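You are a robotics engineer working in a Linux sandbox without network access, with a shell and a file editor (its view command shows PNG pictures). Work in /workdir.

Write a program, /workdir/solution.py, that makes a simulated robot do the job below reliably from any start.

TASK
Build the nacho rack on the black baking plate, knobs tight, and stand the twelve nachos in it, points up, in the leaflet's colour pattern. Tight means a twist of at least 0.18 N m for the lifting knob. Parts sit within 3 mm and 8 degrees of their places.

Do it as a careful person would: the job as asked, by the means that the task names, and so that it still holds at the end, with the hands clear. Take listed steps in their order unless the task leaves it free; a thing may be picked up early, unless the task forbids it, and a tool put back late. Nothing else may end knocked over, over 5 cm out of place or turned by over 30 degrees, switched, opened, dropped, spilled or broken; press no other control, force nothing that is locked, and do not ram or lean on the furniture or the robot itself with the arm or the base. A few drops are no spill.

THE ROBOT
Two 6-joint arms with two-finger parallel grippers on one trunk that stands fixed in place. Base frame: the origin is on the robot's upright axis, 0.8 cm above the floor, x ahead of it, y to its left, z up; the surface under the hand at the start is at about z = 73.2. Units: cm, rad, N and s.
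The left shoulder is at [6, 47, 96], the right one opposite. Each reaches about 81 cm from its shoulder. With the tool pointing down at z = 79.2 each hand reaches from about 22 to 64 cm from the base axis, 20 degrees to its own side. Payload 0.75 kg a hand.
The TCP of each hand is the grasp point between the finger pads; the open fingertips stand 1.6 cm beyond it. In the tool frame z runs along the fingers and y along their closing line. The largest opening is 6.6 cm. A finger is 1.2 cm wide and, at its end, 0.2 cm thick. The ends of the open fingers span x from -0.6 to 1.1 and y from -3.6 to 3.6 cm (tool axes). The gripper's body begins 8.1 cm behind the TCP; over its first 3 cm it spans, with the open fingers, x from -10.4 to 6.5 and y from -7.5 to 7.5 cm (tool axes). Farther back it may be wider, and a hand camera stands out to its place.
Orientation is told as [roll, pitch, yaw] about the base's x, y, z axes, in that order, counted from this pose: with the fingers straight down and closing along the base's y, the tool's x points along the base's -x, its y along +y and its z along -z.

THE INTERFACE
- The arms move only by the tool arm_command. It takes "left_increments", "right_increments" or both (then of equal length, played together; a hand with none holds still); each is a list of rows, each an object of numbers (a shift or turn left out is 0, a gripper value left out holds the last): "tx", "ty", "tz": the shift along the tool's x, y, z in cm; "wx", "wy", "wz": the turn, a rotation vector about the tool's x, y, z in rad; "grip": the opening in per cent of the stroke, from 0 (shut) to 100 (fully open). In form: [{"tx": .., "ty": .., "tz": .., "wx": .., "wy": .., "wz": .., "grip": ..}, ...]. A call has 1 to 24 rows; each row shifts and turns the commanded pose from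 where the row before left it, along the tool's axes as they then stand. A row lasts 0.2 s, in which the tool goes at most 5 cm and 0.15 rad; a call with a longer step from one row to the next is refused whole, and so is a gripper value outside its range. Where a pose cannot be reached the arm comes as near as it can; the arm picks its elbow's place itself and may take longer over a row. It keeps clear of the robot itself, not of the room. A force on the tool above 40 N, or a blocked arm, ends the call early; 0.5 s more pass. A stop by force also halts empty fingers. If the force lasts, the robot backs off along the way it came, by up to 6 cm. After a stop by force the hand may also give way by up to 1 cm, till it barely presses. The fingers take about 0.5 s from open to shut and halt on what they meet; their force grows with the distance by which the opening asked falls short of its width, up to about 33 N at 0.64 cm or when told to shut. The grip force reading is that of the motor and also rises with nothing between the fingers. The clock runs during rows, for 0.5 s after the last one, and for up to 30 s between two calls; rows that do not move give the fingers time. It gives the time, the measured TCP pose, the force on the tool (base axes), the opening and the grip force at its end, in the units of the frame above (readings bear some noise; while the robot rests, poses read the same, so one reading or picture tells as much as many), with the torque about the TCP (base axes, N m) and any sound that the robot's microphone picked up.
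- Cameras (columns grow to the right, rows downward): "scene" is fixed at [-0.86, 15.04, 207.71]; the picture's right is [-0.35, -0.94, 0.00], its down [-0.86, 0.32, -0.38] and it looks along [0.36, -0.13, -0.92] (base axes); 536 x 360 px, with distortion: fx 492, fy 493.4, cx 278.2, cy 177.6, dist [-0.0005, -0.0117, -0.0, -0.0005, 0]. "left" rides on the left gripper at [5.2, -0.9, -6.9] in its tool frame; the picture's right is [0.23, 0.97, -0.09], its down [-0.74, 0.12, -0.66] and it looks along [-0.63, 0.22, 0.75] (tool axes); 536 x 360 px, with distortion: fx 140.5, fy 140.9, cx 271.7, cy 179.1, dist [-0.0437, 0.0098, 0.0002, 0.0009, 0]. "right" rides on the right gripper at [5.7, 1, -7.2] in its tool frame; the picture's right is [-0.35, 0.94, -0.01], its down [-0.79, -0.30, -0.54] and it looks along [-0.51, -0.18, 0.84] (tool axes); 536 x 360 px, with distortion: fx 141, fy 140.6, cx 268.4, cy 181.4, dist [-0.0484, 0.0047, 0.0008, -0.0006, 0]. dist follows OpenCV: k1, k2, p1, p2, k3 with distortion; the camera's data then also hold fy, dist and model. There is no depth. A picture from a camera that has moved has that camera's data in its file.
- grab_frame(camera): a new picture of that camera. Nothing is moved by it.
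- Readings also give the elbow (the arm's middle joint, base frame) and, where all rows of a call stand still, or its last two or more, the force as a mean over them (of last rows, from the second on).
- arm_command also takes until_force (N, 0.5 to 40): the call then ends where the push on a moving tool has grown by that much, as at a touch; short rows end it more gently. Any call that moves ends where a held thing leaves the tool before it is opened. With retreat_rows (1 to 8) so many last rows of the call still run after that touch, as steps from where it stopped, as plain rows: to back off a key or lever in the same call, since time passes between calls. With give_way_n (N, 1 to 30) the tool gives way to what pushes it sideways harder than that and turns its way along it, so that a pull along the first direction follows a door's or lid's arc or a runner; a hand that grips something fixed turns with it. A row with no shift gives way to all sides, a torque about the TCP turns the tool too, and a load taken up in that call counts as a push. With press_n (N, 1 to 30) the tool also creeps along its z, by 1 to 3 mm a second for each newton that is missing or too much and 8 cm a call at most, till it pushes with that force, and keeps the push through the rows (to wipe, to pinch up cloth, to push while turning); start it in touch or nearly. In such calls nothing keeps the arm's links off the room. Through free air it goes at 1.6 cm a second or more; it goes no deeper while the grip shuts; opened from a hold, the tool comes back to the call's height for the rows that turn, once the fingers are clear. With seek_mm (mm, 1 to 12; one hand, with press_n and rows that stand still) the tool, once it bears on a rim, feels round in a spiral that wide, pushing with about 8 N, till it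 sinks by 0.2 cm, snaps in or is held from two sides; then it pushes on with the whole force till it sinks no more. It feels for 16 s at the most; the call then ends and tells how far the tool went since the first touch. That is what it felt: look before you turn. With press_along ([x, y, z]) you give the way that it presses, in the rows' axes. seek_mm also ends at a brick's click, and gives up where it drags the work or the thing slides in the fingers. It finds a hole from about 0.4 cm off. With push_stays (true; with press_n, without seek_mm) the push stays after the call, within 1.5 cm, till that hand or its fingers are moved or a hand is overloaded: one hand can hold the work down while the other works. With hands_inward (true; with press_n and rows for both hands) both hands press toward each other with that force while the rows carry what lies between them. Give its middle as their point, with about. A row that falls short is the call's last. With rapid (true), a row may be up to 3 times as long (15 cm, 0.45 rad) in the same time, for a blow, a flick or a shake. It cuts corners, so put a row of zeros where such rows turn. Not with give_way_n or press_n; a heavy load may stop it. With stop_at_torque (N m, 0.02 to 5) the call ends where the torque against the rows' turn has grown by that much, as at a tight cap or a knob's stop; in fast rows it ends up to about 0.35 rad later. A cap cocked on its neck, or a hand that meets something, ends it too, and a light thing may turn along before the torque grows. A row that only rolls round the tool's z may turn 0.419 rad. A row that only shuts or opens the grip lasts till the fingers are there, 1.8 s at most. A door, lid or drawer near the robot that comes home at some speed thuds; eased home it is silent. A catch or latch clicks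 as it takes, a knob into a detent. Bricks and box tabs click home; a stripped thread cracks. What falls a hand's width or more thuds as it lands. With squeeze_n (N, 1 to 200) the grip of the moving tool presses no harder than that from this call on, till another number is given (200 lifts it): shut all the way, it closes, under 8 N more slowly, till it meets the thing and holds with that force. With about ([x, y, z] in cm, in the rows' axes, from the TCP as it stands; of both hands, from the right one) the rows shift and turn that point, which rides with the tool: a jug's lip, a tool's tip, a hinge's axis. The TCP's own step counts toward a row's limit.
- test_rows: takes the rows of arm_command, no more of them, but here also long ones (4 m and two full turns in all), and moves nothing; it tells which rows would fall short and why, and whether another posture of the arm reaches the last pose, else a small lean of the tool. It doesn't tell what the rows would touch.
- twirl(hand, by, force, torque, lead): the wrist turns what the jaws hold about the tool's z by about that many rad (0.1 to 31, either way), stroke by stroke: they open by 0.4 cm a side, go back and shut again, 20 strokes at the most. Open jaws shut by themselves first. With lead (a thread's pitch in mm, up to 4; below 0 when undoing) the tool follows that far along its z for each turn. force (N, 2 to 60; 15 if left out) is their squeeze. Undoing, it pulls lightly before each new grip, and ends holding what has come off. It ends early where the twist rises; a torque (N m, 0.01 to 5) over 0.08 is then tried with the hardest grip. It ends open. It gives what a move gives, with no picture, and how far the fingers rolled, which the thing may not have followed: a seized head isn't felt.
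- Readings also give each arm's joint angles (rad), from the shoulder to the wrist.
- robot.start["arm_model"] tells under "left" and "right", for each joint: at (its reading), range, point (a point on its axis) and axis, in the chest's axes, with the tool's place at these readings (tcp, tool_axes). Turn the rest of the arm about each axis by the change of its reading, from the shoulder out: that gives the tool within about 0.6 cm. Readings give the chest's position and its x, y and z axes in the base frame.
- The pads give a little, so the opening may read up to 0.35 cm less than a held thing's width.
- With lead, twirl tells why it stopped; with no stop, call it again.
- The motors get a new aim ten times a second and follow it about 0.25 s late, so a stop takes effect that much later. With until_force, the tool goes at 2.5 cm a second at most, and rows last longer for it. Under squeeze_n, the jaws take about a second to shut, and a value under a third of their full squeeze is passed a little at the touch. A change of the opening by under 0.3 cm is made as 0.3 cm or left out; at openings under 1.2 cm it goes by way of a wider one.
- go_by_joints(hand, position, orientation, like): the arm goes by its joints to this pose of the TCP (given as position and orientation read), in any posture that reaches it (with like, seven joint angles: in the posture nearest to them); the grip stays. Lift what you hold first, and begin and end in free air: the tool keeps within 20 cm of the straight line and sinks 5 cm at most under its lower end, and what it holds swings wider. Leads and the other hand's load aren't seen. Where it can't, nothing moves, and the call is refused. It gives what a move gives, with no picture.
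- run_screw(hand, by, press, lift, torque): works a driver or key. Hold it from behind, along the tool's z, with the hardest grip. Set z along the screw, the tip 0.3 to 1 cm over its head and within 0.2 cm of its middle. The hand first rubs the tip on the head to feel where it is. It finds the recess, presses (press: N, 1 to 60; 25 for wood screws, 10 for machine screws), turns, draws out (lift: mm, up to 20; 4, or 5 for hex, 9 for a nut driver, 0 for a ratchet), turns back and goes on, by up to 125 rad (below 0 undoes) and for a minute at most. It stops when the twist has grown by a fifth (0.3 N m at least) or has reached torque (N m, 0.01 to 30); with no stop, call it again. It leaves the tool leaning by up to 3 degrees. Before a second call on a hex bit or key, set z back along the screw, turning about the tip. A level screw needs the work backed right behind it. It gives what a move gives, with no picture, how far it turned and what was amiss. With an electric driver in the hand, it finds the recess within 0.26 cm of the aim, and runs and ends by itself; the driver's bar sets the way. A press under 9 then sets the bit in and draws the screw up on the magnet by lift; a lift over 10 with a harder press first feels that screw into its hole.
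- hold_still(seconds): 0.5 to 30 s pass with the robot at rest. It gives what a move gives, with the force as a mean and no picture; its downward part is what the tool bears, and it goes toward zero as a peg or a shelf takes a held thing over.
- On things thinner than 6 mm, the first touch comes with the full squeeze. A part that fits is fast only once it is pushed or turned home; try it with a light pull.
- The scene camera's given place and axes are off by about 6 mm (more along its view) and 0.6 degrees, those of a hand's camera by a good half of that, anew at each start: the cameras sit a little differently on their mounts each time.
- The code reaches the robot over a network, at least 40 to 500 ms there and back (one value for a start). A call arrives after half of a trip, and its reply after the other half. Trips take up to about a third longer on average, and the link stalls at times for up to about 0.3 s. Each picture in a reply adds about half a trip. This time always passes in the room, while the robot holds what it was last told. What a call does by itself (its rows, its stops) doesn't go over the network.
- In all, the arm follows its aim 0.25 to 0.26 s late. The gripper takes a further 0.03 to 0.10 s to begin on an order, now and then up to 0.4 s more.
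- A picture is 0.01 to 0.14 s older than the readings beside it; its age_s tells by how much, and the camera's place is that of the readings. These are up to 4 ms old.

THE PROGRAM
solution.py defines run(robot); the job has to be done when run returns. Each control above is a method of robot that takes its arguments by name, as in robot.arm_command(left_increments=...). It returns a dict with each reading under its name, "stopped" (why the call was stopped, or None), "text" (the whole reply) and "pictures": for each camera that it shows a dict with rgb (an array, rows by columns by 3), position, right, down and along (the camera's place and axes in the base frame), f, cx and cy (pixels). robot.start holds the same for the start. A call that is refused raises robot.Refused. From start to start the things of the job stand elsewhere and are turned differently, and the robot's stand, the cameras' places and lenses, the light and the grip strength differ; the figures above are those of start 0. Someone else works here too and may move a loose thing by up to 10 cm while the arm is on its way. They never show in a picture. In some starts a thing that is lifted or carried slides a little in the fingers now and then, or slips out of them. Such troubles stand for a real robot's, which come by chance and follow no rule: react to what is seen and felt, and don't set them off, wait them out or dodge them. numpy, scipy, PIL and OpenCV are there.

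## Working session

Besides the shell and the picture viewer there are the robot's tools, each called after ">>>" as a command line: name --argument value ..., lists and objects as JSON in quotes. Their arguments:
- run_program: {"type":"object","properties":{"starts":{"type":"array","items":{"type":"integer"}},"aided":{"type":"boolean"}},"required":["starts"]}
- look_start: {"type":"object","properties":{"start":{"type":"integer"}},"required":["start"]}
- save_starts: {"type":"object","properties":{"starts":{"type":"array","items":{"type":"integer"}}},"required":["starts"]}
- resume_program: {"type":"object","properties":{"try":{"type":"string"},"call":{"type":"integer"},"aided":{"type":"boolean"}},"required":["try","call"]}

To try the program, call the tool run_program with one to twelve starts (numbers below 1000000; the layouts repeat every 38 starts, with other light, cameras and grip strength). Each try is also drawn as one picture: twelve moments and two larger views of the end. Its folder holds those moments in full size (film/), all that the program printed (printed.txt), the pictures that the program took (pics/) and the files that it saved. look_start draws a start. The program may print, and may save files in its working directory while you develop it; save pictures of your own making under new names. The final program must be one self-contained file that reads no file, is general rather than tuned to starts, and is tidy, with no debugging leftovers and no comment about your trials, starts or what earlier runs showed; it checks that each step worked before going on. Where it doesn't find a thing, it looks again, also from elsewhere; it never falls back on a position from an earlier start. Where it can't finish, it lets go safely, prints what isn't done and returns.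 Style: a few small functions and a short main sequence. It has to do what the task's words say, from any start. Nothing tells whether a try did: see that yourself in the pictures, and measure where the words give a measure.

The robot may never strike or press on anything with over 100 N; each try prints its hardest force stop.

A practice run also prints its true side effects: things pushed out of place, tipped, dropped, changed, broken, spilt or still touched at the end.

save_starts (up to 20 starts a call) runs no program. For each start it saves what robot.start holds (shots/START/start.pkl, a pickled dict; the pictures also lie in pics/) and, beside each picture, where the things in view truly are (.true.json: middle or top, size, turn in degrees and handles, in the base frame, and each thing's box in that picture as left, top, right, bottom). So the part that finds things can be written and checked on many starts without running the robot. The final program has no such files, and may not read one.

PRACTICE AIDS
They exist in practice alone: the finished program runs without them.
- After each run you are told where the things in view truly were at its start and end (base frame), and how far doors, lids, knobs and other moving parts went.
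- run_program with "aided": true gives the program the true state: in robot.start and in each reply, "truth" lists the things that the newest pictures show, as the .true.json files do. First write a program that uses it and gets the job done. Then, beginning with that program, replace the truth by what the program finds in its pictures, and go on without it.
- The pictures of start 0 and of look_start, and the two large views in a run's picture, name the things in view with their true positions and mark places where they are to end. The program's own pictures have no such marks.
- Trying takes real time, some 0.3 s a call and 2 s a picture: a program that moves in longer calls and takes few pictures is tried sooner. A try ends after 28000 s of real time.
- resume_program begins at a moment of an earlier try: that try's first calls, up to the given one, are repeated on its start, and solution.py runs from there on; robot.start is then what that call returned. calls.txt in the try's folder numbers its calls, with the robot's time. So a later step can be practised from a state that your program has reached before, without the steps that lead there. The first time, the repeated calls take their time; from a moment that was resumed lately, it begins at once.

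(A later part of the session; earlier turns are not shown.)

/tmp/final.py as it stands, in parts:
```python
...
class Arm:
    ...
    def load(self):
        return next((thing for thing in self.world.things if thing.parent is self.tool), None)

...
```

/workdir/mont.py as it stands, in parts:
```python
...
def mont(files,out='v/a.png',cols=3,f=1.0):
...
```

```bash
cd /workdir; grep -n "TROUBLE\|CARRY\|FOUND\|STRAY" runs/040_start1007/trace.txt | cut -d: -f2- | cut -c1-150 | head -70
```

```text
48 t72 FOUND (1 2 4 2 2 3 4 4) 0.98 0
56 t103 STRAY red nacho ([58.80 -12.44 76.91] [-0.00 0.00 1.00])
56 t103 CARRY rail [37.17 16.72 74.75] to [48.00 20.00 74.75] left 0.55 [-0.00 0.00 2.03] [0.00 0.00 -1.00]
80 t133 CARRY rail [32.37 15.22 74.74] to [32.00 26.00 74.74] left 0.50 [-0.00 0.00 2.03] [0.00 0.00 -1.00]
127 t188 TROUBLE stopped in row 13 (right hand): the held thing left the tool; the commanded pose is now the measured one
168 t234 CARRY rail [27.81 12.55 74.77] to [36.52 -1.54 75.45] left 0.16 [-3.00 0.00 2.03] [0.00 0.00 -1.00]
196 t274 CARRY rail [31.94 26.11 74.77] to [40.17 -0.61 75.45] left 0.17 [-3.00 0.00 2.03] [0.00 0.00 -1.00]
224 t305 CARRY rail [48.01 19.98 74.78] to [43.77 0.24 75.46] left 0.23 [-3.00 0.00 2.03] [0.00 0.00 -1.00]
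254 t340 CARRY rail [53.77 -31.94 74.77] to [47.36 1.16 75.46] right 0.98 [-3.09 0.00 2.22] [0.34 0.00 -0.94]
269 t362 TROUBLE stopped in row 11 (right hand): the held thing left the tool; the commanded pose is now the measured one
317 t434 FOUND (1 2 3 2 2 4 4 4) 0.98 0
325 t467 STRAY rail ([51.39 -18.81 77.06] [0.00 1.00 -0.00])
325 t467 CARRY rail [51.12 -18.08 77.06] to None right 2.25 [-5.91 1.27 0.78] [0.17 -0.98 -0.00]
355 t524 CARRY rail [34.88 0.06 90.64] to [47.37 1.24 75.46] left 0.68 [2.95 -0.00 2.12] [0.00 -0.00 -1.00]
377 t547 CARRY bar [34.45 39.68 74.78] to [39.54 9.15 77.02] left 0.20 [-0.00 0.00 1.73] [0.00 0.00 -1.00]
409 t582 CARRY bar [31.13 -27.45 74.79] to [44.40 -9.57 77.03] right 0.21 [0.00 -0.00 1.73] [-0.00 0.00 -1.00]
444 t625 CARRY knob [29.82 -10.64 74.78] to [44.46 -9.52 77.80] right 0.14 [0.00 -0.00 2.33] [-0.00 0.00 -1.00]
582 t827 CARRY knob [22.49 38.46 74.78] to [28.00 2.00 74.78] left 3.74 [0.30 0.52 2.29] [-0.17 -0.30 -0.94]
586 t836 TROUBLE the knob is not where it was
634 t908 FOUND (1 2 4 2 1 4 4 4) 0.97 0
645 t934 STRAY knob ([26.98 32.00 75.86] [0.03 -0.93 0.36])
645 t934 CARRY knob [25.84 32.56 75.37] to [34.00 16.00 74.79] left 5.71 [-0.00 -0.44 2.51] [0.00 0.64 -0.77]
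671 t968 CARRY knob [33.98 16.12 74.79] to [39.71 9.17 77.81] left 0.14 [-0.00 0.00 2.33] [0.00 -0.00 -1.00]
803 t1160 CARRY red nacho [58.70 -12.50 74.84] to [36.63 -1.58 76.15] right 5.21 [-0.73 0.00 3.10] [0.50 -0.00 -0.87]
830 t1196 CARRY red nacho [36.49 -1.36 76.15] to [46.00 6.77 76.15] left 0.20 [-0.00 0.00 3.23] [0.00 0.00 -1.00]
856 t1246 TROUBLE the red nacho does not go into its place
902 t1316 FOUND (1 2 4 2 2 4 4 4) 0.97 0
907 t1330 CARRY red nacho [35.80 7.85 85.79] to [46.09 6.86 76.16] left 0.02 [-0.38 -0.00 4.05] [0.12 0.00 -0.99]
919 t1360 TROUBLE the red nacho does not go into its place
965 t1430 FOUND (1 2 4 2 2 4 4 4) 0.97 0
970 t1443 CARRY red nacho [35.82 8.11 85.27] to [46.09 6.84 76.16] left 0.03 [-0.39 -0.01 4.32] [0.17 -0.00 -0.99]
983 t1473 TROUBLE the red nacho does not go into its place
1029 t1543 FOUND (1 2 4 2 2 4 4 4) 0.97 0
1034 t1557 CARRY red nacho [35.64 8.29 85.64] to [46.11 6.82 76.16] left 0.03 [-0.36 -0.02 4.26] [0.17 -0.01 -0.99]
1049 t1589 TROUBLE the red nacho does not go into its place
1095 t1658 FOUND (1 2 4 2 2 4 4 4) 0.97 0
1100 t1672 CARRY red nacho [35.62 8.02 85.00] to [46.00 6.87 76.16] left 2.03 [-0.40 -0.03 4.83] [0.16 -0.01 -0.99]
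1117 t1702 TROUBLE the red nacho does not go into its place
1163 t1772 FOUND (1 2 4 2 2 4 4 4) 0.97 0
1168 t1786 CARRY red nacho [35.52 8.17 84.86] to [46.00 6.88 76.17] left 2.03 [-0.39 -0.04 4.79] [0.15 -0.02 -0.99]
1182 t1814 TROUBLE the red nacho does not go into its place
1228 t1884 FOUND (1 2 4 2 2 4 4 4) 0.97 0
1233 t1898 CARRY red nacho [35.34 8.25 84.34] to [46.01 6.86 76.17] left 3.03 [-0.33 -0.03 5.39] [0.18 -0.03 -0.98]
1249 t1930 CARRY green nacho [50.54 28.62 75.30] to [47.33 1.20 76.17] left 0.77 [-0.09 0.00 3.42] [0.34 0.00 -0.94]
1273 t1974 TROUBLE the green nacho does not go into its place
1319 t2043 FOUND (1 2 4 2 2 4 4 4) 0.97 0
1330 t2076 CARRY green nacho [34.62 8.11 86.35] to [47.33 1.25 76.17] left 0.04 [-0.02 -0.00 3.66] [0.33 -0.00 -0.94]
1343 t2106 TROUBLE the green nacho does not go into its place
1389 t2176 FOUND (1 2 4 2 2 4 4 4) 0.97 0
1400 t2209 CARRY green nacho [34.86 8.00 86.57] to [47.33 1.26 76.17] left 0.04 [-0.06 0.00 3.63] [0.34 -0.02 -0.94]
1416 t2243 TROUBLE the green nacho does not go into its place
1462 t2313 FOUND (1 2 4 2 2 4 4 4) 0.97 0
1473 t2346 CARRY green nacho [34.93 8.29 85.85] to [47.34 1.25 76.17] left 3.04 [-0.11 0.00 3.96] [0.29 -0.01 -0.96]
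1488 t2378 TROUBLE the green nacho does not go into its place
1534 t2448 FOUND (1 2 4 2 2 4 4 4) 0.97 0
1545 t2482 CARRY green nacho [34.91 7.99 84.96] to [47.34 1.24 76.17] left 4.05 [-0.16 -0.00 5.00] [0.28 -0.01 -0.96]
1559 t2513 TROUBLE the green nacho does not go into its place
1605 t2583 FOUND (1 2 4 2 2 4 4 4) 0.97 0
1616 t2617 CARRY green nacho [34.54 7.92 84.22] to [47.34 1.24 76.17] left 4.08 [-0.15 -0.00 5.54] [0.27 -0.01 -0.96]
1628 t2646 TROUBLE the green nacho does not go into its place
1674 t2716 FOUND (1 2 4 2 2 4 4 4) 0.97 0
1685 t2750 CARRY green nacho [34.70 8.42 84.68] to [47.34 1.23 76.17] left 4.05 [-0.16 -0.04 5.26] [0.28 -0.00 -0.96]
1701 t2783 TROUBLE the green nacho does not go into its place
1747 t2853 FOUND (1 2 4 2 2 4 4 4) 0.97 0
1758 t2888 CARRY green nacho [34.71 8.03 84.83] to [47.34 1.23 76.17] left 4.04 [-0.07 -0.06 5.10] [0.28 0.00 -0.96]
1774 t2921 TROUBLE the green nacho does not go into its place
1820 t2991 FOUND (1 2 4 2 2 4 4 4) 0.97 0
1831 t3025 CARRY green nacho [34.68 7.91 85.28] to [37.87 -6.94 76.17] left 3.66 [-0.10 -0.07 4.91] [0.30 0.00 -0.95]
1846 t3042 CARRY red nacho [45.94 7.05 77.08] to [46.01 6.86 76.17] left 0.31 [0.09 0.00 3.35] [0.17 0.00 -0.98]
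1874 t3087 TROUBLE the red nacho does not go into its place
```

View /workdir/runs/040_start1007/film.png

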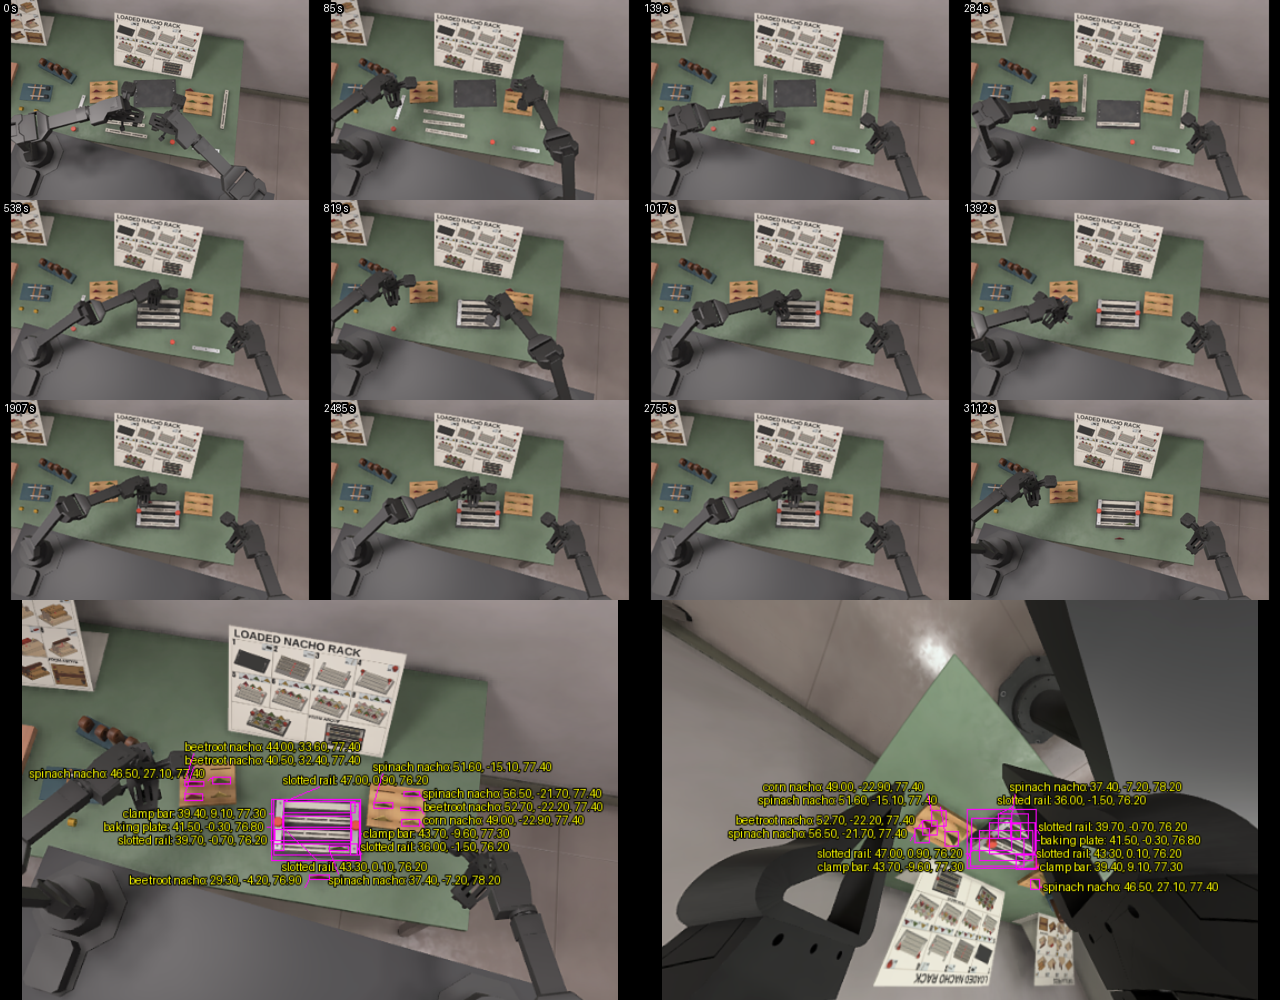

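```bash
cd /workdir && python - <<'EOF'
import pickle,cv2,numpy as np
from mont import mont
L=pickle.load(open('runs/040_start1007/log.pkl','rb'))['log']
idx=[i for i,(n,k,r) in enumerate(L) if n=='grab_frame' and (317<=i<=378)]
print([(i+1,L[i][1]['camera'][0]) for i in idx])
for i in (300,320,336,353,375,850):
    for j in range(i,i+6):
        t=[t for t in L[j][2].get('truth') or [] if t['name']=='slotted rail' and (t.get('tilt') or 0)>5]
        if t: print(j+1,[{k:u[k] for k in u if k in('centre','yaw','tilt')} for u in t]); break
def pic(i):
    while L[i][0]!='grab_frame': i+=1
    p=list(L[i][2]['pictures'].values())[0]; im=cv2.imdecode(p['rgb'],1)[...,::-1].copy()
    cv2.putText(im,str(i+1),(3,14),0,0.5,(0,255,255),1); return im
mont([pic(i) for i in (317,322,340,352,372,846)],'v/a.png',3)
EOF
sed -n '/^class Shape/,/^def /p' src/b_shapes.py; grep -n "^RAIL\|^BAR\|^KNOB\|def rail\|def strip\|def bar" -A7 src/b_shapes.py | head -70
```

```text
[(319, 'r'), (322, 'r'), (324, 'r'), (328, 'r'), (331, 'r'), (339, 'r'), (342, 'l'), (345, 'l'), (353, 'r'), (357, 'l'), (360, 'l'), (377, 'l')]
301 [{'centre': [50.8, -19.1, 77.0], 'yaw': -160.0, 'tilt': 90}]
321 [{'centre': [50.8, -19.1, 77.0], 'yaw': -160.0, 'tilt': 90}]
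337 [{'centre': [50.8, -19.1, 80.8], 'yaw': -160.0, 'tilt': 90}]
354 [{'centre': [34.7, 0.4, 91.1], 'yaw': -30.0, 'tilt': 134}]
376 [{'centre': [46.9, 1.0, 76.2], 'yaw': -76.0, 'tilt': 180}]
851 [{'centre': [46.9, 1.0, 76.2], 'yaw': -77.0, 'tilt': 180}]
class Shape:
    """Convex bodies, edges to match, and a tint: the colour weights whose sum drops outward across an edge.

    Nachos are seen against all sorts of things, and their tint is simply their colour.
    `alike` lists the turns that leave the shape as it was, and `faces` the ways in which it can lie.
    """

    def __init__(self, name, bodies, edges=(), tint=(0, 0, 0), alike=END_FOR_END, scales=True):
        self.name, self.bodies, self.alike, self.scales = name, bodies, alike, scales
        self.surface = np.vstack([surface(body, 0.3 if scales else 0.6) for body in bodies])
        self.edges = np.array([np.r_[row, tint] for row in edges])
        self.planes = [np.unique(ConvexHull(body).equations.round(6), axis=0) for body in bodies]
        self.skins = [np.vstack([body, np.unique(np.array(outline(body, 1, 0.6))[:, :3].round(3), axis=0)])
                      for body in bodies]
        self.corners = np.vstack(bodies)
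        self.middle = (self.corners.min(0) + self.corners.max(0)) / 2
        self.radius = norm(self.corners - self.middle, axis=1).max()
        self.faces = [shift(z=-apply(roll, self.corners)[:, 2].min()) @ roll for roll in turns(0, 4)]

    def distance(self, points):
        """How far points lie outside the bodies, at least; below zero inside."""
        return np.min([(points @ planes[:, :3].T + planes[:, 3]).max(-1) for planes in self.planes], axis=0)


END, ROWS, COLUMNS = 9.9, (5.7, 1.9, -1.9, -5.7), (-5.9, 0.0, 5.9)
PLATE_TOP, RAIL_TOP, BAR_TOP, KNOB_TOP, NACHO_TOP, NACHO_MIDDLE = 0.7, 1.6, 0.8, 2.8, 4.4, 1.52
SHORT_PIN_TOP, LONG_PIN_TOP, STUD_TOP, SLOT_DEPTH = 1.75, 3.0, 4.3, 0.9
BOARD_SLOTS = [shift(x, y, 0.5) for x, y in grid((-3.6, 3.6), (-4, 0, 4))]


def plate_shape():
106:def strip_shape(name, half, top, holes, slots, tint):
107-    rolls = [shift(z=top / 2) @ roll @ shift(z=-top / 2) for roll in turns(0, 4)]
108-    side, bottom = rim(oblong(0, 0, half, top / 2, top / 2 + 0.9), 0.6, 0.6), rim(oblong(0, 0, half, 0.9, top), 0.6, 0.6)
109-    bottom += [row for x, radius in holes for row in rim(circle(x, radius, top)[::-1], radius, 1)]
110-    upper = bottom + [row for x in slots for row in rim(oblong(x, 0, 2.7, 0.31, top)[::-1], 0.3, 0.9)]
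111-    edges = np.vstack([moved_edges(roll, face) for roll, face in zip(rolls, (upper, side, bottom, side))])
112-    alike = [end @ roll for end in END_FOR_END for roll in (rolls[:1] if slots else rolls[::2])]
113-    return Shape(name, [box(half, 0.9, 0, top)], edges, tint, alike)
--
143:RAIL = strip_shape("rail", 10.8, RAIL_TOP, ((-END, 0.29), (END, 0.29)), COLUMNS, (0.5, -0.1, 0.3))
144:BAR = strip_shape("bar", 6.8, BAR_TOP, ((ROWS[3], 0.29), (0, 0.34), (ROWS[0], 0.29)), (), (0.6, -0.5, 0.6))
145-NACHOS = RED, GREEN, YELLOW = (nacho_shape("red nacho", (0.7, 0.37, 0.34)), nacho_shape("green nacho", (0.53, 0.67, 0.32)),
146-                               nacho_shape("yellow nacho", (0.82, 0.76, 0.37)))
147-FINGERS = {side: finger_shape(side) for side in (1, -1)}
148-PALM = Shape("palm", [box(3.4, 6, -20, -8.1)], scales=False)
149-HAND_ROOM = np.vstack([surface(body, 0.9) for body in (
150-    box(4.2, 8.3, -20, -7.5), box(9, 3.3, -12, -7.4) - (2, 0, 0), box(2, 3, -12, -5.8) + (5.5, 0, 0))])
151-
```

View /workdir/v/a.png

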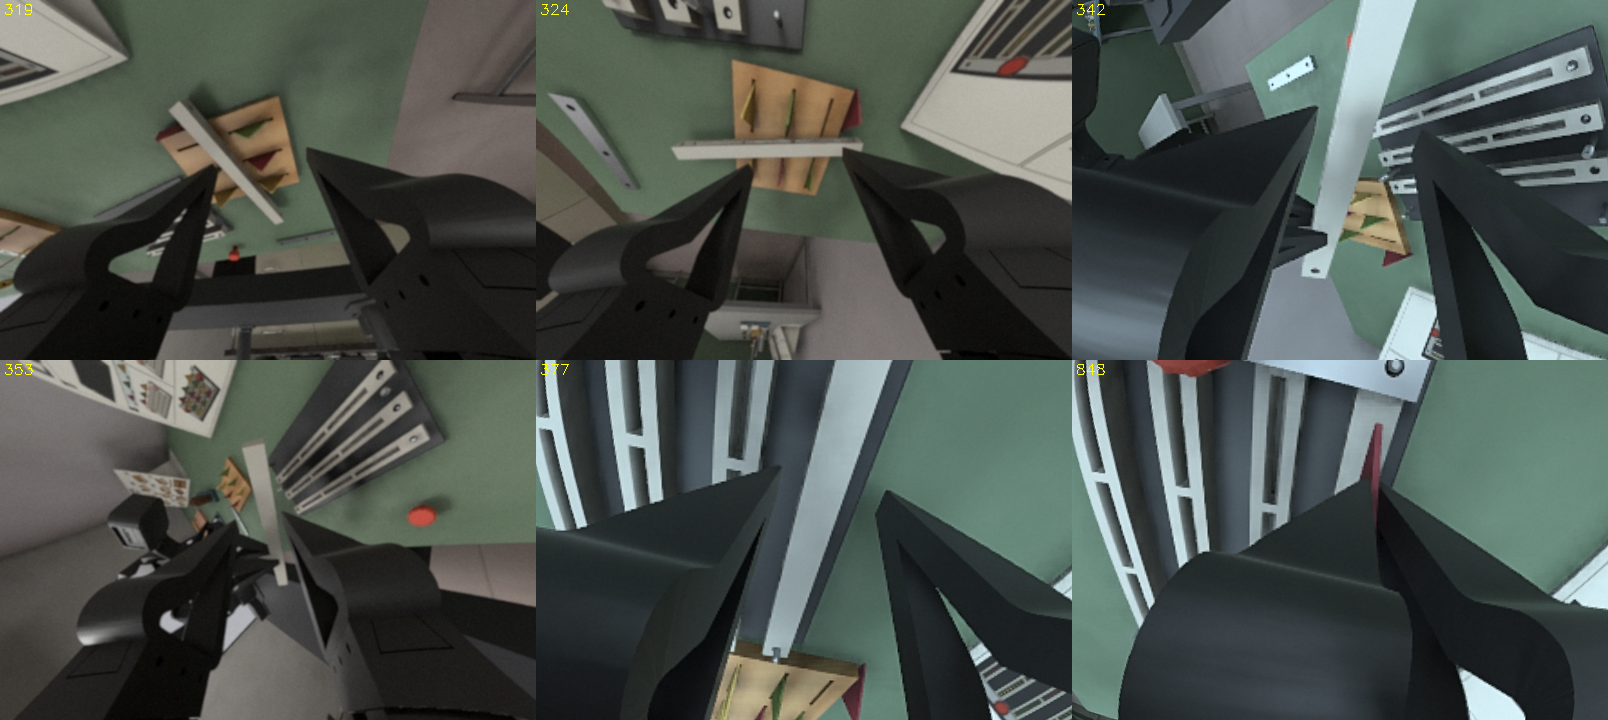

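```bash
cd /workdir; sed -n '1,400p' src/i_plan.py
```

```text
# ---------------------------------------------------------------- planning

REACH, HOVER, RELAY_COST = 59.9, 4.0, 3
LEANS = 10, -10, 19, -19, 26, -26
Way = collections.namedtuple("Way", "cost thing arm grasp place")  # A way without a place leads to the other hand.
NO_WAY = Way(np.inf, None, None, None, None)
cost_of = operator.itemgetter(0)


class Place:
    """Where a thing is to sit on a parent, how far it is guided on its way down, and which way round it goes."""

    def __init__(self, parent, local, depth=0.0, way_round=np.eye(4)):
        self.parent, self.local, self.depth, self.way_round = parent, local, depth, way_round

    @property
    def seat(self):
        return scaled(self.local, self.parent.size) if self.parent.shape else self.local

    @property
    def pose(self):
        return self.parent.pose @ self.seat

    def turns(self, thing):
        """The same place, in each of the ways round that are alike for a thing."""
        return [Place(self.parent, self.local, self.depth, self.way_round @ scaled(alike, thing.size))
                for alike in thing.shape.alike]

    def foot(self, thing):
        """The upright frame on a thing that is to come onto this place."""
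        return thing.pose @ inv(self.way_round)

    def miss(self, thing):
        """How far any corner of a thing is from where it belongs."""
        corners = np.array([(0, 0, 0), (0, 0, KNOB_TOP)]) if thing.shape is KNOB else thing.shape.corners
        off = scaled(inv(self.pose) @ thing.pose, 1 / thing.size)
        return min(norm(apply(off @ alike, corners) - corners, axis=1).max() for alike in thing.shape.alike)

    def blocked(self, thing):
        """Whether another loose part takes up the room that a thing needs here."""
        room = apply(self.pose @ self.way_round, thing.shape.surface[::3] * thing.size)
        return any(other.distance(room).min() < 0.15 for other in thing.world.all(RAIL, BAR, KNOB, *NACHOS)
                   if not (other is thing or other.fitted))

    def sitter(self, *shapes):
        return next((part for part in self.parent.parts if part.shape in shapes and part.fitted
                     and norm((part.local - self.seat)[:3, 3]) < 1), None)


def grasp_at(x, y, low, yaw, pitch, lean=0):
    """A pose of the tool with its pads at a spot and its fingertips down to a height; a lean tips its closing line."""
    pose = downward(0, 0, 0, 0, pitch) @ shift(x=-0.27 * (pitch != 0), z=-1.0)
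    pose = shift(z=-apply(pose, FINGERS[1].bodies[0])[:, 2].min()) @ pose
    return shift(x, y, low) @ turn(z=yaw * DEG) @ turn(x=lean * DEG) @ pose


def bites(shape, face):
    """How a shape that lies on one of its faces can be gripped, as a cost and the arguments of `grasp_at`."""
    spots, lows, yaw, pitches = [0], [(0, 0.5, 0)], 0, (0, -10, 10, -20, 20, -30, 30, 40, 50)
    y = apply(shape.faces[face], (0, 0, 2.2) if shape is KNOB else shape.middle)[1]
    if shape is RAIL:
        spots, lows = (-3, 0, 3, -6, -9, 6), lows + [(0.5, 0.8, lean) for lean in LEANS if not face]
    elif shape is BAR:
        spots, lows = (-2.5, 0, 2.5, -5.5, 5.5), {0: [(0, 0.2, 0), (3, 0.42, 10), (3, 0.42, -10)], 1: lows}.get(face, [])
    elif shape is KNOB:
        lows, yaw, pitches = lows if face else [(0, 0.8, 0)], 90, pitches + (-40, -50)
    elif face % 2:
        spots, lows, pitches = [0.15], [(0, 0.3, 0)], (0, 10, 20, 30)
    else:
        lows = [(cost + abs(lean) / 5, low, lean) for cost, low in ((0, 1.7), (1.8, 2.3), (3, 2.8)) for lean in (0, *LEANS) if not face]
    return [(cost + (pitch / 30) ** 2 + (max(abs(x + 1.5), 1.5) / 4) ** 2, (x, y, low, yaw, pitch, lean))
            for x, (cost, low, lean), pitch in itertools.product(spots, lows, pitches)]


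@functools.lru_cache(None)
def grasps(shape, size, faces=range(4)):
    """The ways to hold a shape, best first, as pairs of a cost and a pose of the tool."""
    plain = [(cost, scaled(inv(shape.faces[face]), size) @ grasp_at(x, y * size, *rest))
             for face in faces for cost, (x, y, *rest) in bites(shape, face)]
    return sorted(((cost, scaled(alike, size) @ grasp) for cost, grasp in plain for alike in shape.alike), key=cost_of)


def suits(grasp, shape, place):
    """Parts go into their places only from a square grip, and a knob only from the tool's axis."""
    if shape is KNOB:
        return not place.depth or grasp[2, 2] < -0.997 and norm(grasp[:2, 3]) < 0.3
    return not place.depth or abs(grasp[1, 1]) > 0.99


def by_edges(thing, grasp):
    return thing.shape in NACHOS and abs(grasp[1, 1]) < 0.5


def squared(thing, grasp):
    """The hold that a grasp ends in: a nacho that stands loose on the table turns square to the pads."""
    if thing.shape not in NACHOS or by_edges(thing, grasp) or thing.parent is not thing.world.table:
        return grasp
    axis = np.cross(grasp[:3, 1], (0, np.sign(grasp[1, 1]), 0))
    return shift(grasp[0, 3], 0, grasp[2, 3]) @ turn(*axis * np.arcsin(norm(axis)) / (norm(axis) + 1e-9)) @ scaled(grasp, 0)


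def thickness(thing, grasp):
    corners, line = thing.shape.corners * thing.size, grasp[:3, 1]
    return min(np.ptp(corners @ line), np.ptp(corners[:, abs(line).argmax()]))


def opening(thing, grasp):
    width = thickness(thing, grasp)
    return round(2.2 + 3 * norm(grasp[::2, 1]) if width < 0.6 else width + 1.6, 1)


def cells_of(points):
    index = np.int32((points[..., :2] - CELLS[0, 0, :2]) / CELL + 0.5).clip(0, np.array(CELLS.shape[:2]) - 1)
    return index[..., 0], index[..., 1]


def relief(world, without=()):
    """The heights of all that stands on the table, a little widened."""
    heights = world.hills.copy()
    for thing in world.things:
        if not (thing.held or thing in without):
            points = thing.points
            np.maximum.at(heights, cells_of(points), points[:, 2] - world.level)
    return cv2.dilate(heights, np.ones((3, 3))) + world.level


def clearance(heights, points):
    return (points[:, 2] - heights[cells_of(points)]).min()


@functools.lru_cache(50)
def hand_points(width):
    return np.vstack([HAND_ROOM] + [FINGERS[side].surface + (0, side * width / 2, 0) for side in (1, -1)])


def within_reach(arm, pose):
    wrist = arm.wrist(pose)
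    return norm(wrist) < REACH + 1.5 and wrist[2] > -12


def strain(arm, pose, heights, width):
    """The cost of bringing a hand to a pose; infinite where it is out of reach or something is in the way."""
    if not within_reach(arm, pose) or clearance(heights, apply(pose, hand_points(width))) < 0:
        return np.inf
    angles = arm.angles_for(pose)
    told = arm.pose_of(angles)
    far = norm(arm.wrist(told) + (0, 0, 2))
    if far > REACH or far < 22 or angles[1] > 1.2 or not 0.35 < angles[4] < 2.1 or abs(angles[3::2]).max() > 2.9:
        return np.inf
    if told[0, 3] < 40 and (apply(told, hand_points(width))[:, ::2] < arm.world.keep_out).all(1).any():
        return np.inf
    mishaps = sum(norm((pose - failed) * (5, 5, 5, 0.6)) < 1 for failed in arm.world.mishaps)
    return mishaps + (max(far - 57, 0) / 3) ** 2 + 0.05 * angles[5] ** 2 + 0.3 * angles[3] ** 2


def holds_at(world, thing, pose, heights):
    """The ways in which a thing could be taken at a pose, as cost, arm and grasp, best first."""
    holds = []
    for arm in world.arms:
        ways = ((cost + 8 * abs(pose[2] @ grasp[:, 1]) + strain(arm, pose @ grasp, heights, opening(thing, grasp)), arm, grasp)
                for cost, grasp in grasps(thing.shape, round(thing.size, 2)) if within_reach(arm, pose @ grasp))
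        holds += itertools.islice((way for way in ways if way[0] < np.inf), 60)
    return sorted(holds, key=cost_of)


def holds_of(world, thing):
    held = [(0, arm, inv(thing.local)) for arm in world.arms if arm.load is thing]
    return held or holds_at(world, thing, thing.pose, relief(world, [thing]))


def best_way(thing, holds, place, heights):
    """The cheapest way to set a thing on a place with one of some holds."""
    best, choices = NO_WAY, [(turned, turned.pose @ turned.way_round) for turned in place.turns(thing)]
    for cost, arm, grasp in [] if place.blocked(thing) else holds:
        hold = squared(thing, grasp)
        for turned, pose in choices:
            if cost < best.cost and suits(hold, thing.shape, place) and within_reach(arm, pose @ hold):
                way = Way(cost + strain(arm, pose @ hold, heights, opening(thing, hold)), thing, arm, grasp, turned)
                best = min(best, way, key=cost_of)
    return best


def free_spots(world, thing, kept_free=np.False_, face=0, height=0.0):
    """Places on the table with room for a thing, the nearest to it and to the middle of the work first."""
    free = np.uint8((relief(world, [thing]) < world.level + 0.1) & world.surface & ~kept_free)
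    room, lying = cv2.distanceTransform(free, cv2.DIST_L2, 3) * CELL, scaled(thing.shape.faces[face], thing.size)
    spots = grid(np.arange(24, 62, 2.0), np.arange(-44, 45, 2.0), [height])
    border, found = apply(lying, np.vstack(thing.shape.skins)[::3] * thing.size), []
    for yaw in [-90 * DEG] if thing.shape is KNOB else np.arange(0, 360 if face else 180, 15) * DEG:
        least = room[cells_of(spots[:, None] + apply(turn(z=yaw), border))].min(1)
        cost = norm(spots - thing.middle * (1, 1, 0), axis=1) / 2 + norm(spots - (36, 0, 0), axis=1) - 6 * least.clip(0, 4)
        found += [(cost[k], *spots[k], yaw) for k in np.flatnonzero(least > 1.5)]
    chosen = []
    for _, *spot, yaw in sorted(found):
        if all(norm(place.local[:3, 3] - spot) > 5 for place in chosen):
            chosen.append(Place(world.table, shift(*spot) @ turn(z=yaw), 0, lying))
            yield chosen[-1]


def free_slots(world, but_for=None):
    """The empty slots in the rack, from the near row on and but for those of one colour, and those in the boards."""
    places = [place for shape, place in nacho_places(world)[::-1] if shape is not but_for and len(world.plate.parts) > 3]
    places += [Place(board, slot, 1.0) for board in world.all(BOARD) for slot in BOARD_SLOTS]
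    return [place for place in places if not place.sitter(*NACHOS)]


def way_aside(world, thing, kept_free=np.False_):
    """The best way to lay a thing somewhere on the table, upright if it can be, from where it is easy to take again.

    Where the fingertips stand out below it, it is let go just above the table.
    """
    holds, heights, best = holds_of(world, thing), relief(world, [thing]), NO_WAY
    for height, face in itertools.product((0, 1.3) if thing.held else [0], (0, 1, 3, 2)):
        for k, spot in enumerate(itertools.islice(free_spots(world, thing, kept_free, face, height), 20 * (best is NO_WAY))):
            way = best_way(thing, holds, spot, heights)
            if way.cost + 0.2 * k < best.cost:
                again = holds_at(world, thing, shift(x=-0.7) @ spot.pose @ spot.way_round, heights) + [(9,)]
                best = min(best, way._replace(cost=way.cost + 0.2 * k + 2 * again[0][0]), key=cost_of)
    return best


def offer(giver, hold, grasp, widths):
    """The cost and the pose at which a thing is easiest to hold for both hands at once."""
    across = (grasp - hold)[:3, 2] * giver.side
    halfway = across / norm(across) + (0, 1, 0)
    centred = turn(*halfway * np.pi / norm(halfway)) @ shift(*-(hold + grasp)[:3, 3] / 2)
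    middle, heights = shift(36, 0, giver.world.level + 18), relief(giver.world) + 2
    poses = [middle @ turn(*lean) @ spin @ centred for lean in grid((-0.3, 0, 0.3), [0], (-0.4, 0, 0.4)) for spin in turns(1, 16)]
    return min(((strain(giver, pose @ hold, heights, widths[0]) + strain(giver.other, pose @ grasp, heights, widths[1]), pose)
                for pose in poses), key=cost_of)


def meeting(giver, thing, hold):
    """The cost, the thing's pose and the grasp with which the other hand can take over a thing by its top."""
    width, meetings = opening(thing, hold), [(np.inf, None, None)]
    hand = cKDTree(apply(hold, np.vstack([hand_points(thickness(thing, hold)), hand_points(width)])))
    for cost, grasp in grasps(thing.shape, round(thing.size, 2), (0,)):
        if len(meetings) < 5 and grasp[:3, 2] @ hold[:3, 2] < 0.5 and abs(grasp[2, 1]) < 0.1:
            gap = hand.query(apply(grasp, hand_points(opening(thing, grasp))), distance_upper_bound=2)[0].min()
            if gap > 0.55:
                effort, pose = offer(giver, hold, grasp, (width, opening(thing, grasp)))
                meetings.append((cost + effort + 2 / gap, pose, grasp))
    return min(meetings, key=cost_of)


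def way_to(world, thing, places, relayed):
    """The best way for a thing to one of some places, or else its first leg, to where the thing can be taken anew."""
    holds, heights = holds_of(world, thing), relief(world, [thing])
    places = [place for place in places if place.miss(thing) < 1] or places
    best = min((best_way(thing, holds, place, heights) for place in places), key=cost_of)
    stops = free_slots(world, thing.shape) if thing.shape in NACHOS else free_spots(world, thing)
    for stop in itertools.islice(stops, 24 if relayed and holds else 0):
        leg = best_way(thing, holds, stop, heights)
        cost = leg.cost + RELAY_COST * (1 + (stop.parent.shape is BOARD))
        if cost + 0.5 < best.cost:
            again = holds_at(world, thing, stop.pose, heights)
            cost += min(best_way(thing, again, place, heights).cost for place in places)
            best = min(best, leg._replace(cost=cost), key=cost_of)
    if relayed and best is NO_WAY and not thing.upright:
        ways = [Way(cost + meeting(arm, thing, hold)[0], thing, arm, hold, None) for cost, arm, hold in holds[:6]]
        aside = way_aside(world, thing)
        best = min([best, *ways, aside._replace(cost=aside.cost + 20)], key=cost_of)
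    return best
```

```bash
cd /workdir && sed -n '/^class View/,/^def \|^class M/p' src/c_vision.py; grep -n "def evidence" -A32 src/g_find.py | cut -d- -f2-; sed -n 76,110p src/f_scene.py; sed -n 1,70p src/d_world.py
```

```text
class View:
    """A picture of a hand's camera, with the stance of its arm and the matches made in it."""

    def __init__(self, arm, picture):
        self.arm, self.picture, self.matches = arm, picture, {}
        self.rgb = cv2.GaussianBlur(np.float32(picture["rgb"]), (0, 0), 0.6)
        self.size = np.array(self.rgb.shape[1::-1])
        self.pose = camera_pose(picture)
        self.stance = self.pose @ inv(arm.mount), arm.width

    def enter(self):
        """Puts the arm as it stood for this picture."""
        self.arm.stand(*self.stance)
        self.pose = self.arm.camera.pose

    def project(self, points):
        """Pixels of points in the camera's frame; those outside the lens' field go far off."""
        lens = self.picture
        k1, k2, p1, p2, k3 = lens["dist"]
        depth = np.maximum(points[..., 2], 1e-3)
        x, y = points[..., 0] / depth, points[..., 1] / depth
        r = x * x + y * y
        gain = 1 + r * (k1 + r * (k2 + r * k3))
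        u = lens["f"] * (x * gain + 2 * p1 * x * y + p2 * (r + 2 * x * x)) + lens["cx"]
        v = lens["fy"] * (y * gain + p1 * (r + 2 * y * y) + 2 * p2 * x * y) + lens["cy"]
        sound = (r < 6) & (1 + r * (3 * k1 + r * (5 * k2 + 7 * r * k3)) > 0.3)
        return np.where(sound[..., None], np.stack([u, v], -1), -1000.0)

    def pixels(self, points):
        return self.project(apply(inv(self.pose), points))

    def cover(self, nodes, above=0):
        """A mask of the pixels that the nodes' bodies cover, as far as they are above a height."""
        mask = np.zeros(self.size[::-1], np.uint8)
        for node in nodes:
            for skin in node.shape.skins:
                points = apply(node.pose, skin * node.size)
                pixels = self.pixels(points[points[:, 2] > above])
                pixels = np.int32(pixels[pixels[:, 0] > -1000] + 0.5)
                if len(pixels):
                    cv2.fillConvexPoly(mask, cv2.convexHull(pixels), 1)
        return cv2.dilate(mask, np.ones((3, 3)))

    def shows(self, pixels, cover):
        u, v = np.moveaxis(np.int32(pixels + 0.5).clip(0, self.size - 1), -1, 0)
        return self.within(pixels) & (cover[v, u] == 0)

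    def within(self, pixels, border=3):
        return ((pixels >= border) & (pixels < self.size - 1 - border)).all(-1)

    def sample(self, pixels):
        colours = cv2.remap(self.rgb, np.float32(pixels), None, cv2.INTER_LINEAR, borderMode=cv2.BORDER_REPLICATE)
        return colours * self.arm.gain

    def hues(self, pixels):
        red, green, blue = np.moveaxis(np.log(self.sample(pixels) + 0.03), -1, 0)
        return red - green, blue - green, np.maximum(np.maximum(red, green), blue)


def likeness(hues, colour, lenience=1):
67:def evidence(world, views, thing, enough):
    """Matches a thing in all views, and tells by how much more than a given share of its edges they bear it out."""
    views = sorted(views, key=lambda view: norm(view.pose[:3, 3] - thing.middle))
    for view in views:
        view.matches.pop(thing, None)
    for view in views * 2:
        world.see(view, [thing])
    matches = [view.matches[thing] for view in views if thing in view.matches]
    weights = np.array([match.count * match.share for match in matches]) * any(match.sound for match in matches)
    trace("  confirm", thing.shape.name, thing.middle, thing.pose[2, :3], weights @ [match.quality for match in matches] / (weights.sum() + 3), weights.sum())
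    return weights @ [match.quality - enough for match in matches] - 3 * enough


def confirm(world, views, thing, enough=None):
    """Gives a thing up as lost unless the views bear it out."""
    saved = world.save()
    if evidence(world, views, thing, enough or ENOUGH[thing.shape]) < 0:
        world.restore(saved)
        thing.lose()


def find(world, views, shape, rest=np.eye(4), colour=None):
    """Looks for the lost things of a shape among those that stand upright on the table."""
    if not world.lost(shape):
        return
    height, wide = min(shape.bodies[0][:, 2].max(), 2.3), 0.25 + shape.radius / 25
    cells = top_map(world, views, colour or COLOURS[shape], height * world.scale) ** 0.7
    poses = (pose for pose in candidates(world, cells, height, shape, rest)
             if all(other.distance(apply(world.table.pose @ pose, shape.middle)) > 0.1 for other in world.things))
    for pose in itertools.islice(poses, 24):
        for thing in world.lost(shape)[:1]:
            thing.put(world.table, pose, spread(wide, 0, 0, 2 + 25 / shape.radius))
            confirm(world, views, thing)
            return carry @ PLAY_HELD @ carry.T * thing.shape.scales
        return PLAY_LYING if thing.parent is self.table and thing.local[2, 2] > 0.9999 else PLAY_SEATED

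    def see(self, view, things=None, keen=()):
        """Matches whatever has not yet been matched in a view; things in `keen` are sought more widely."""
        view.enter()
        fingers = view.arm.fingers if view.arm.width > 4 else []
        for node in fingers + (things or self.things):
            near = norm(node.middle - view.pose[:3, 3]) < min(50, 23 * node.shape.radius) and not node.fitted
            edge_on = node is view.arm.load and node.pinched
            if near and not edge_on and not (node in view.matches and view.matches[node].sound):
                view.matches[node] = self.track(view, node, node in keen)
                view.pose = view.arm.camera.pose

    def screen(self, view, node):
        """A function that tells which points of a node are hidden from a view."""
        eye, middle, bodies = view.pose[:3, 3], node.middle, []
        for other in self.nodes:
            if other.shape and other.found and off_line(other.middle, eye, middle) < other.shape.radius + node.shape.radius + 1:
                into = np.diag([1 / other.size] * 3 + [1]) @ inv(other.pose)
                own = other is node or other.fitted and other.parent is node
                bodies += [(into, planes + (0, 0, 0, 0.04 if own else -0.09)) for planes in other.shape.planes]

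        def hidden(points, beyond=0.3):
            points = points + beyond * (eye - points) / norm(eye - points, axis=1)[:, None]
            return np.any([crossed(planes, apply(into, eye), apply(into, points)) for into, planes in bodies], axis=0)
        return hidden

    def track(self, view, node, keen):
        rows, sure = self.relation(node, view.arm.camera)
        play, hidden = np.pad(self.play(node), (0, 1)), self.screen(view, node)
        match = Match(view, node, 2 * sure + 0.01 * play, hidden)
        if match.count and (keen or match.quality < 0.5):
            wide = Match(view, node, 2 * sure + play, hidden)
            if wide.quality > max(0.6, match.quality + 0.03) and wide.sound:
# ---------------------------------------------------------------- the filter

class Node:
    """A frame whose place on its parent is estimated, with or without a shape. `fitted` marks a part in its seat."""

    def __init__(self, world, parent, local, doubt, shape=None):
        self.world, self.shape, self.joint = world, shape, np.eye(4)
        self.span = slice(6 * len(world.nodes), 6 * len(world.nodes) + 6)
        self.put(parent, local, doubt)

    @property
    def pose(self):
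        return (self.parent.pose if self.parent else np.eye(4)) @ self.joint @ self.local

    @property
    def size(self):
        return self.world.scale if self.shape.scales else 1.0

    @property
    def middle(self):
        return apply(self.pose, self.shape.middle * self.size)

    @property
    def points(self):
        return apply(self.pose, self.shape.surface * self.size)

    @property
    def edges(self):
        """Its own edges and those of the rack's parts that are fitted on it."""
        parts = [part for part in self.parts if part.fitted and part.shape not in NACHOS]
        return np.vstack([self.shape.edges] + [moved_edges(scaled(part.local, 1 / self.size), part.shape.edges) for part in parts])

    @property
    def parts(self):
        return [node for node in self.world.nodes if node.parent is self]

    @property
    def held(self):
        return self.parent.shape is PALM

    @property
    def pinched(self):
        """Whether this is a nacho held by its faces, which the hand's own camera sees edge on."""
        return self.held and self.shape in NACHOS and abs(self.local[1, 1]) > 0.5

    @property
    def upright(self):
        return max((self.pose @ alike)[2, 2] for alike in self.shape.alike) > 0.98

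    @property
    def found(self):
        return self.shape not in COLOURS or self.parent is not None and self.parent.found

    def distance(self, points):
        return self.shape.distance(apply(inv(self.pose), points) / self.size) * self.size

    def lever(self, at):
        """How the filter's state moves this frame, as a step of the pose `at` fixed to it."""
        rows = self.parent.lever(at) if self.parent else np.zeros((6, len(self.world.covariance)))
        rows[:, self.span] = adjoint(inv(at) @ self.pose)
        return rows

    def put(self, parent, local, doubt):
        """Forgets where the frame was, and sets it on a parent."""
        self.parent, self.local, self.fitted = parent, local, False
        self.fade(np.zeros(6), doubt)

    def fit(self, parent, local):
        self.put(parent, local, np.zeros(6))
        self.fitted = True
```

```bash
cd /workdir && cat exp/at.py; sed -n 1,40p src/h_survey.py; grep -n "^ENOUGH" src/*.py; grep -n "^def grid" -A3 src/a_geometry.py
```

```text
# helpers: world of the current sol.py at a stored state of a run
import sys; sys.path[:0]=['/workdir/exp','/workdir']
import pickle,zlib,functools,numpy as np,cv2
import replay as R; from rp import dec
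S=R.S; exec(open('/workdir/exp/x_state.py').read(),S.__dict__); ST0=pickle.load(open('/workdir/shots/0/start.pkl','rb'))
@functools.lru_cache(1)
def data(run): return pickle.load(open(f'/workdir/runs/{run}/log.pkl','rb'))['log'],pickle.load(open(f'/workdir/runs/{run}/states.pkl','rb'))
def state(run,i): return pickle.loads(zlib.decompress(data(run)[1][i][1]))
def world(run,i): return S.restore(S.World(R.R0(ST0)),state(run,i))
def view(W,run,i):
    n,kw,r=data(run)[0][i-1]; arm=W.arms[kw['camera']=='right']; return S.View(arm,dec(r)['pictures'][arm.name])
def surveys(run):
    L,T=data(run); out=[]
    for i in sorted(T):
        if T[i][0]=='look_round':
            if out and i-out[-1][-1]<=3 and len(out[-1])<(28 if run<"023" else 32): out[-1].append(i)
            else: out.append([i])
    return out
def survey_views(run,idx,W=None):
    W=W or world(run,idx[0]); L=data(run)[0]; V=[]
    for i in idx:
        r=next(r for n,k,r in L[i-1::-1] if n!='grab_frame')
        for a in W.arms: a.read(r)
        V.append(view(W,run,i))
    return W,V
# ---------------------------------------------------------------- the survey

# Where the left hand looks from: x, y, height over the table, yaw and pitch. The right hand mirrors it.
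LOOKOUTS = ((34, 38, 19, -60, 0), (54, 36, 20, -85, 10), (58, 36, 22, 0, 30), (52, 22, 21, -10, 25), (47, 9, 21, -60, 20),
            (40, 10, 20, -10, 15), (27, 6, 20, -70, 0), (28, 14, 20, 0, -5), (28, 22, 20, 70, 0), (31, 38, 20, 10, 0))
MORE_LOOKOUTS = ((44, 45, 16, -30, 10), (50, 30, 16, -130, 0), (44, 16, 16, -120, 10), (32, 6, 16, -130, 15),
                 (28, 22, 16, -90, 0), (32, 38, 16, -140, 10))


def rest_pose(world, arm):
    return downward(34, 36 * arm.side, world.level + 22, -60 * arm.side)


def look_round(world, lookouts):
    views = []
    for arm in world.arms:
        for x, y, height, yaw, pitch in lookouts:
            arm.move(downward(x, y * arm.side, world.level + height, yaw * arm.side, pitch))
            views.append(world.shoot(arm))
        arm.move(rest_pose(world, arm))
    return views


def recheck(world, views):
    """Gives up as lost whatever is no longer where it was. Nachos in the rack are always looked for anew."""
    for thing in world.things:
        if thing.shape in NACHOS and (thing.parent is world.plate or not thing.found):
            thing.lose()
        elif thing.found and not (thing.fitted or thing.held):
            thing.loosen(world.play(thing) / 4)
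            confirm(world, views, thing)


def find_racked_nachos(world, views):
    """Tries the lost nachos in the slots that are meant for their colour."""
    for shape, place in nacho_places(world):
        if world.lost(shape) and not place.sitter(*NACHOS):
            nacho = world.lost(shape)[0]
            nacho.put(world.plate, place.seat, IN_SLOT)
            confirm(world, views, nacho)
src/b_shapes.py:173:ENOUGH = dict(zip(COLOURS, (0.62, 0.62, 0.78, 0.75, 0.75, 0.3, 0.3, 0.3)))  # The share of the edges that has to show.
84:def grid(*axes):
85-    return np.array(list(itertools.product(*axes)), float)
86-
87-
```

```bash
cd /workdir && for k in 1004 1006; do echo == $k; grep -B9 "TROUBLE the knob" runs/040_start$k/trace.txt | cut -c1-130; done; echo; grep -B3 "TROUBLE left hand out" runs/040_start100[69]/trace.txt | cut -c6-260
```

```text
== 1004
624 t1141 close 0.46 0.12 [0.09 -0.07 0.00 0.28 -1.28 -0.18] [-0.30 -0.10 2.80]
625 t1142 close 0.15 0.10 [0.06 -0.08 0.00 0.23 -1.28 -0.17] [0.40 0.50 3.00]
626 t1144 close 0.07 0.06 [-0.03 -0.05 -0.00 0.21 -0.88 -0.05] [1.40 1.40 2.50]
627 t1145 grip 2.55 [0.05 -0.00 0.06 -0.00 -0.94 -0.00]
630 t1152   see knob (21 0.35 0.38 4.74)
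630 t1152   see plate (119 0.13 0.72 3.97)
630 t1152 close 1.31 0.62 [0.35 0.51 0.01 0.64 -0.67 0.73] [-0.50 0.10 1.90]
631 t1154 close 0.99 0.16 [0.11 0.12 0.00 0.04 -0.43 0.59] [-2.90 3.10 0.70]
633 t1155   see knob (25 0.42 0.26 4.74)
633 t1155 TROUBLE the knob is not where it was
--
802 t1492 !! stopped in row 2 (left hand): the torque grew by the amount asked; the commanded pose is now the measured one ()
802 t1492 stroke True -2.79 [0.04 0.07 -0.13] [0.90 -0.80 0.00] 2.37 [0.23 0.01 2.68]
804 t1495 twist -2.710 [0.09 0.12 0.18] [0.50 -4.10 0.00] 2.31
805 t1497 twist -2.582 [0.10 0.22 0.15] [1.20 -4.30 0.80] 2.16
809 t1501   see knob (17 0.29 0.58 27.88)
809 t1501   see plate (135 0.15 0.57 21.08)
809 t1501 knob [0.00 0.00 0.20 0.00 0.00 -0.00] [0.13 0.41 -0.04]
812 t1506 !! stopped in row 2 (left hand): the torque grew by the amount asked; the commanded pose is now the measured one ()
812 t1506 stroke True -2.80 [-0.13 0.04 0.00] [1.40 -0.90 -0.30] 2.01 [0.18 -0.07 2.48]
812 t1506 TROUBLE the knob is not in the left hand
== 1006
542 t717 close 3.13 0.04 [-0.00 0.02 -0.00 -0.72 -0.96 -0.74] [-5.90 -2.00 1.10]
544 t718   see knob (41 0.68 0.83 1.83)
544 t718 close 1.71 0.14 [0.04 -0.01 0.00 -0.68 -0.99 -3.56] [1.90 1.10 0.50]
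545 t720 close 0.89 0.35 [0.22 0.21 -0.00 -1.08 -1.00 -1.58] [-6.00 -3.20 0.90]
546 t720 close 0.31 0.25 [0.24 0.03 0.00 -1.30 -1.23 -1.18] [7.20 3.60 -1.60]
547 t721 close 0.07 0.21 [0.12 -0.14 0.01 -1.19 -1.10 -0.68] [9.00 4.00 -1.30]
548 t722 close 0.05 0.14 [0.08 -0.11 0.00 -1.07 -0.98 -0.22] [7.60 3.90 -1.60]
549 t724 grip 2.46 [0.10 0.00 0.75 0.00 -0.58 0.00]
552 t729   see knob (18 0.30 0.11 3.13)
552 t729 TROUBLE the knob is not where it was

040_start1006/trace.txt-726 t987 close 0.91 0.09 [-0.04 -0.07 0.00 -1.43 0.84 -0.27] [-12.20 4.20 5.50]
040_start1006/trace.txt-727 t987 close 0.90 0.14 [-0.08 -0.10 0.00 -1.68 0.99 -0.25] [-18.00 7.40 6.70]
040_start1006/trace.txt-728 t988 !! None (left hand out of reach, approached as far as the arm can: row 2 (row 2: joint 2 at its end (1 is at the shoulder); short by 0.9 cm and 0.017 rad))
040_start1006/trace.txt:728 t988 TROUBLE left hand out of reach, approached as far as the arm can

040_start1009/trace.txt-187 t232 left 0.08 [0.00 0.05 0.02 -0.05 0.13 -0.02]
040_start1009/trace.txt-187 t232 SLIDE [18.55 10.75 73.72] [24.55 0.75 73.72] -0.00 1.70 [0.00 1.00 -0.00 0.00 0.87 -0.00 -0.50 0.07 -0.50 0.00 -0.87 3.49]
040_start1009/trace.txt-190 t242 !! None (left hand out of reach, approached as far as the arm can: row 18 (row 18: the arm would meet the robot's body; short by 0.4 cm and 0.0 rad))
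040_start1009/trace.txt:190 t242 TROUBLE left hand out of reach, approached as far as the arm can
```

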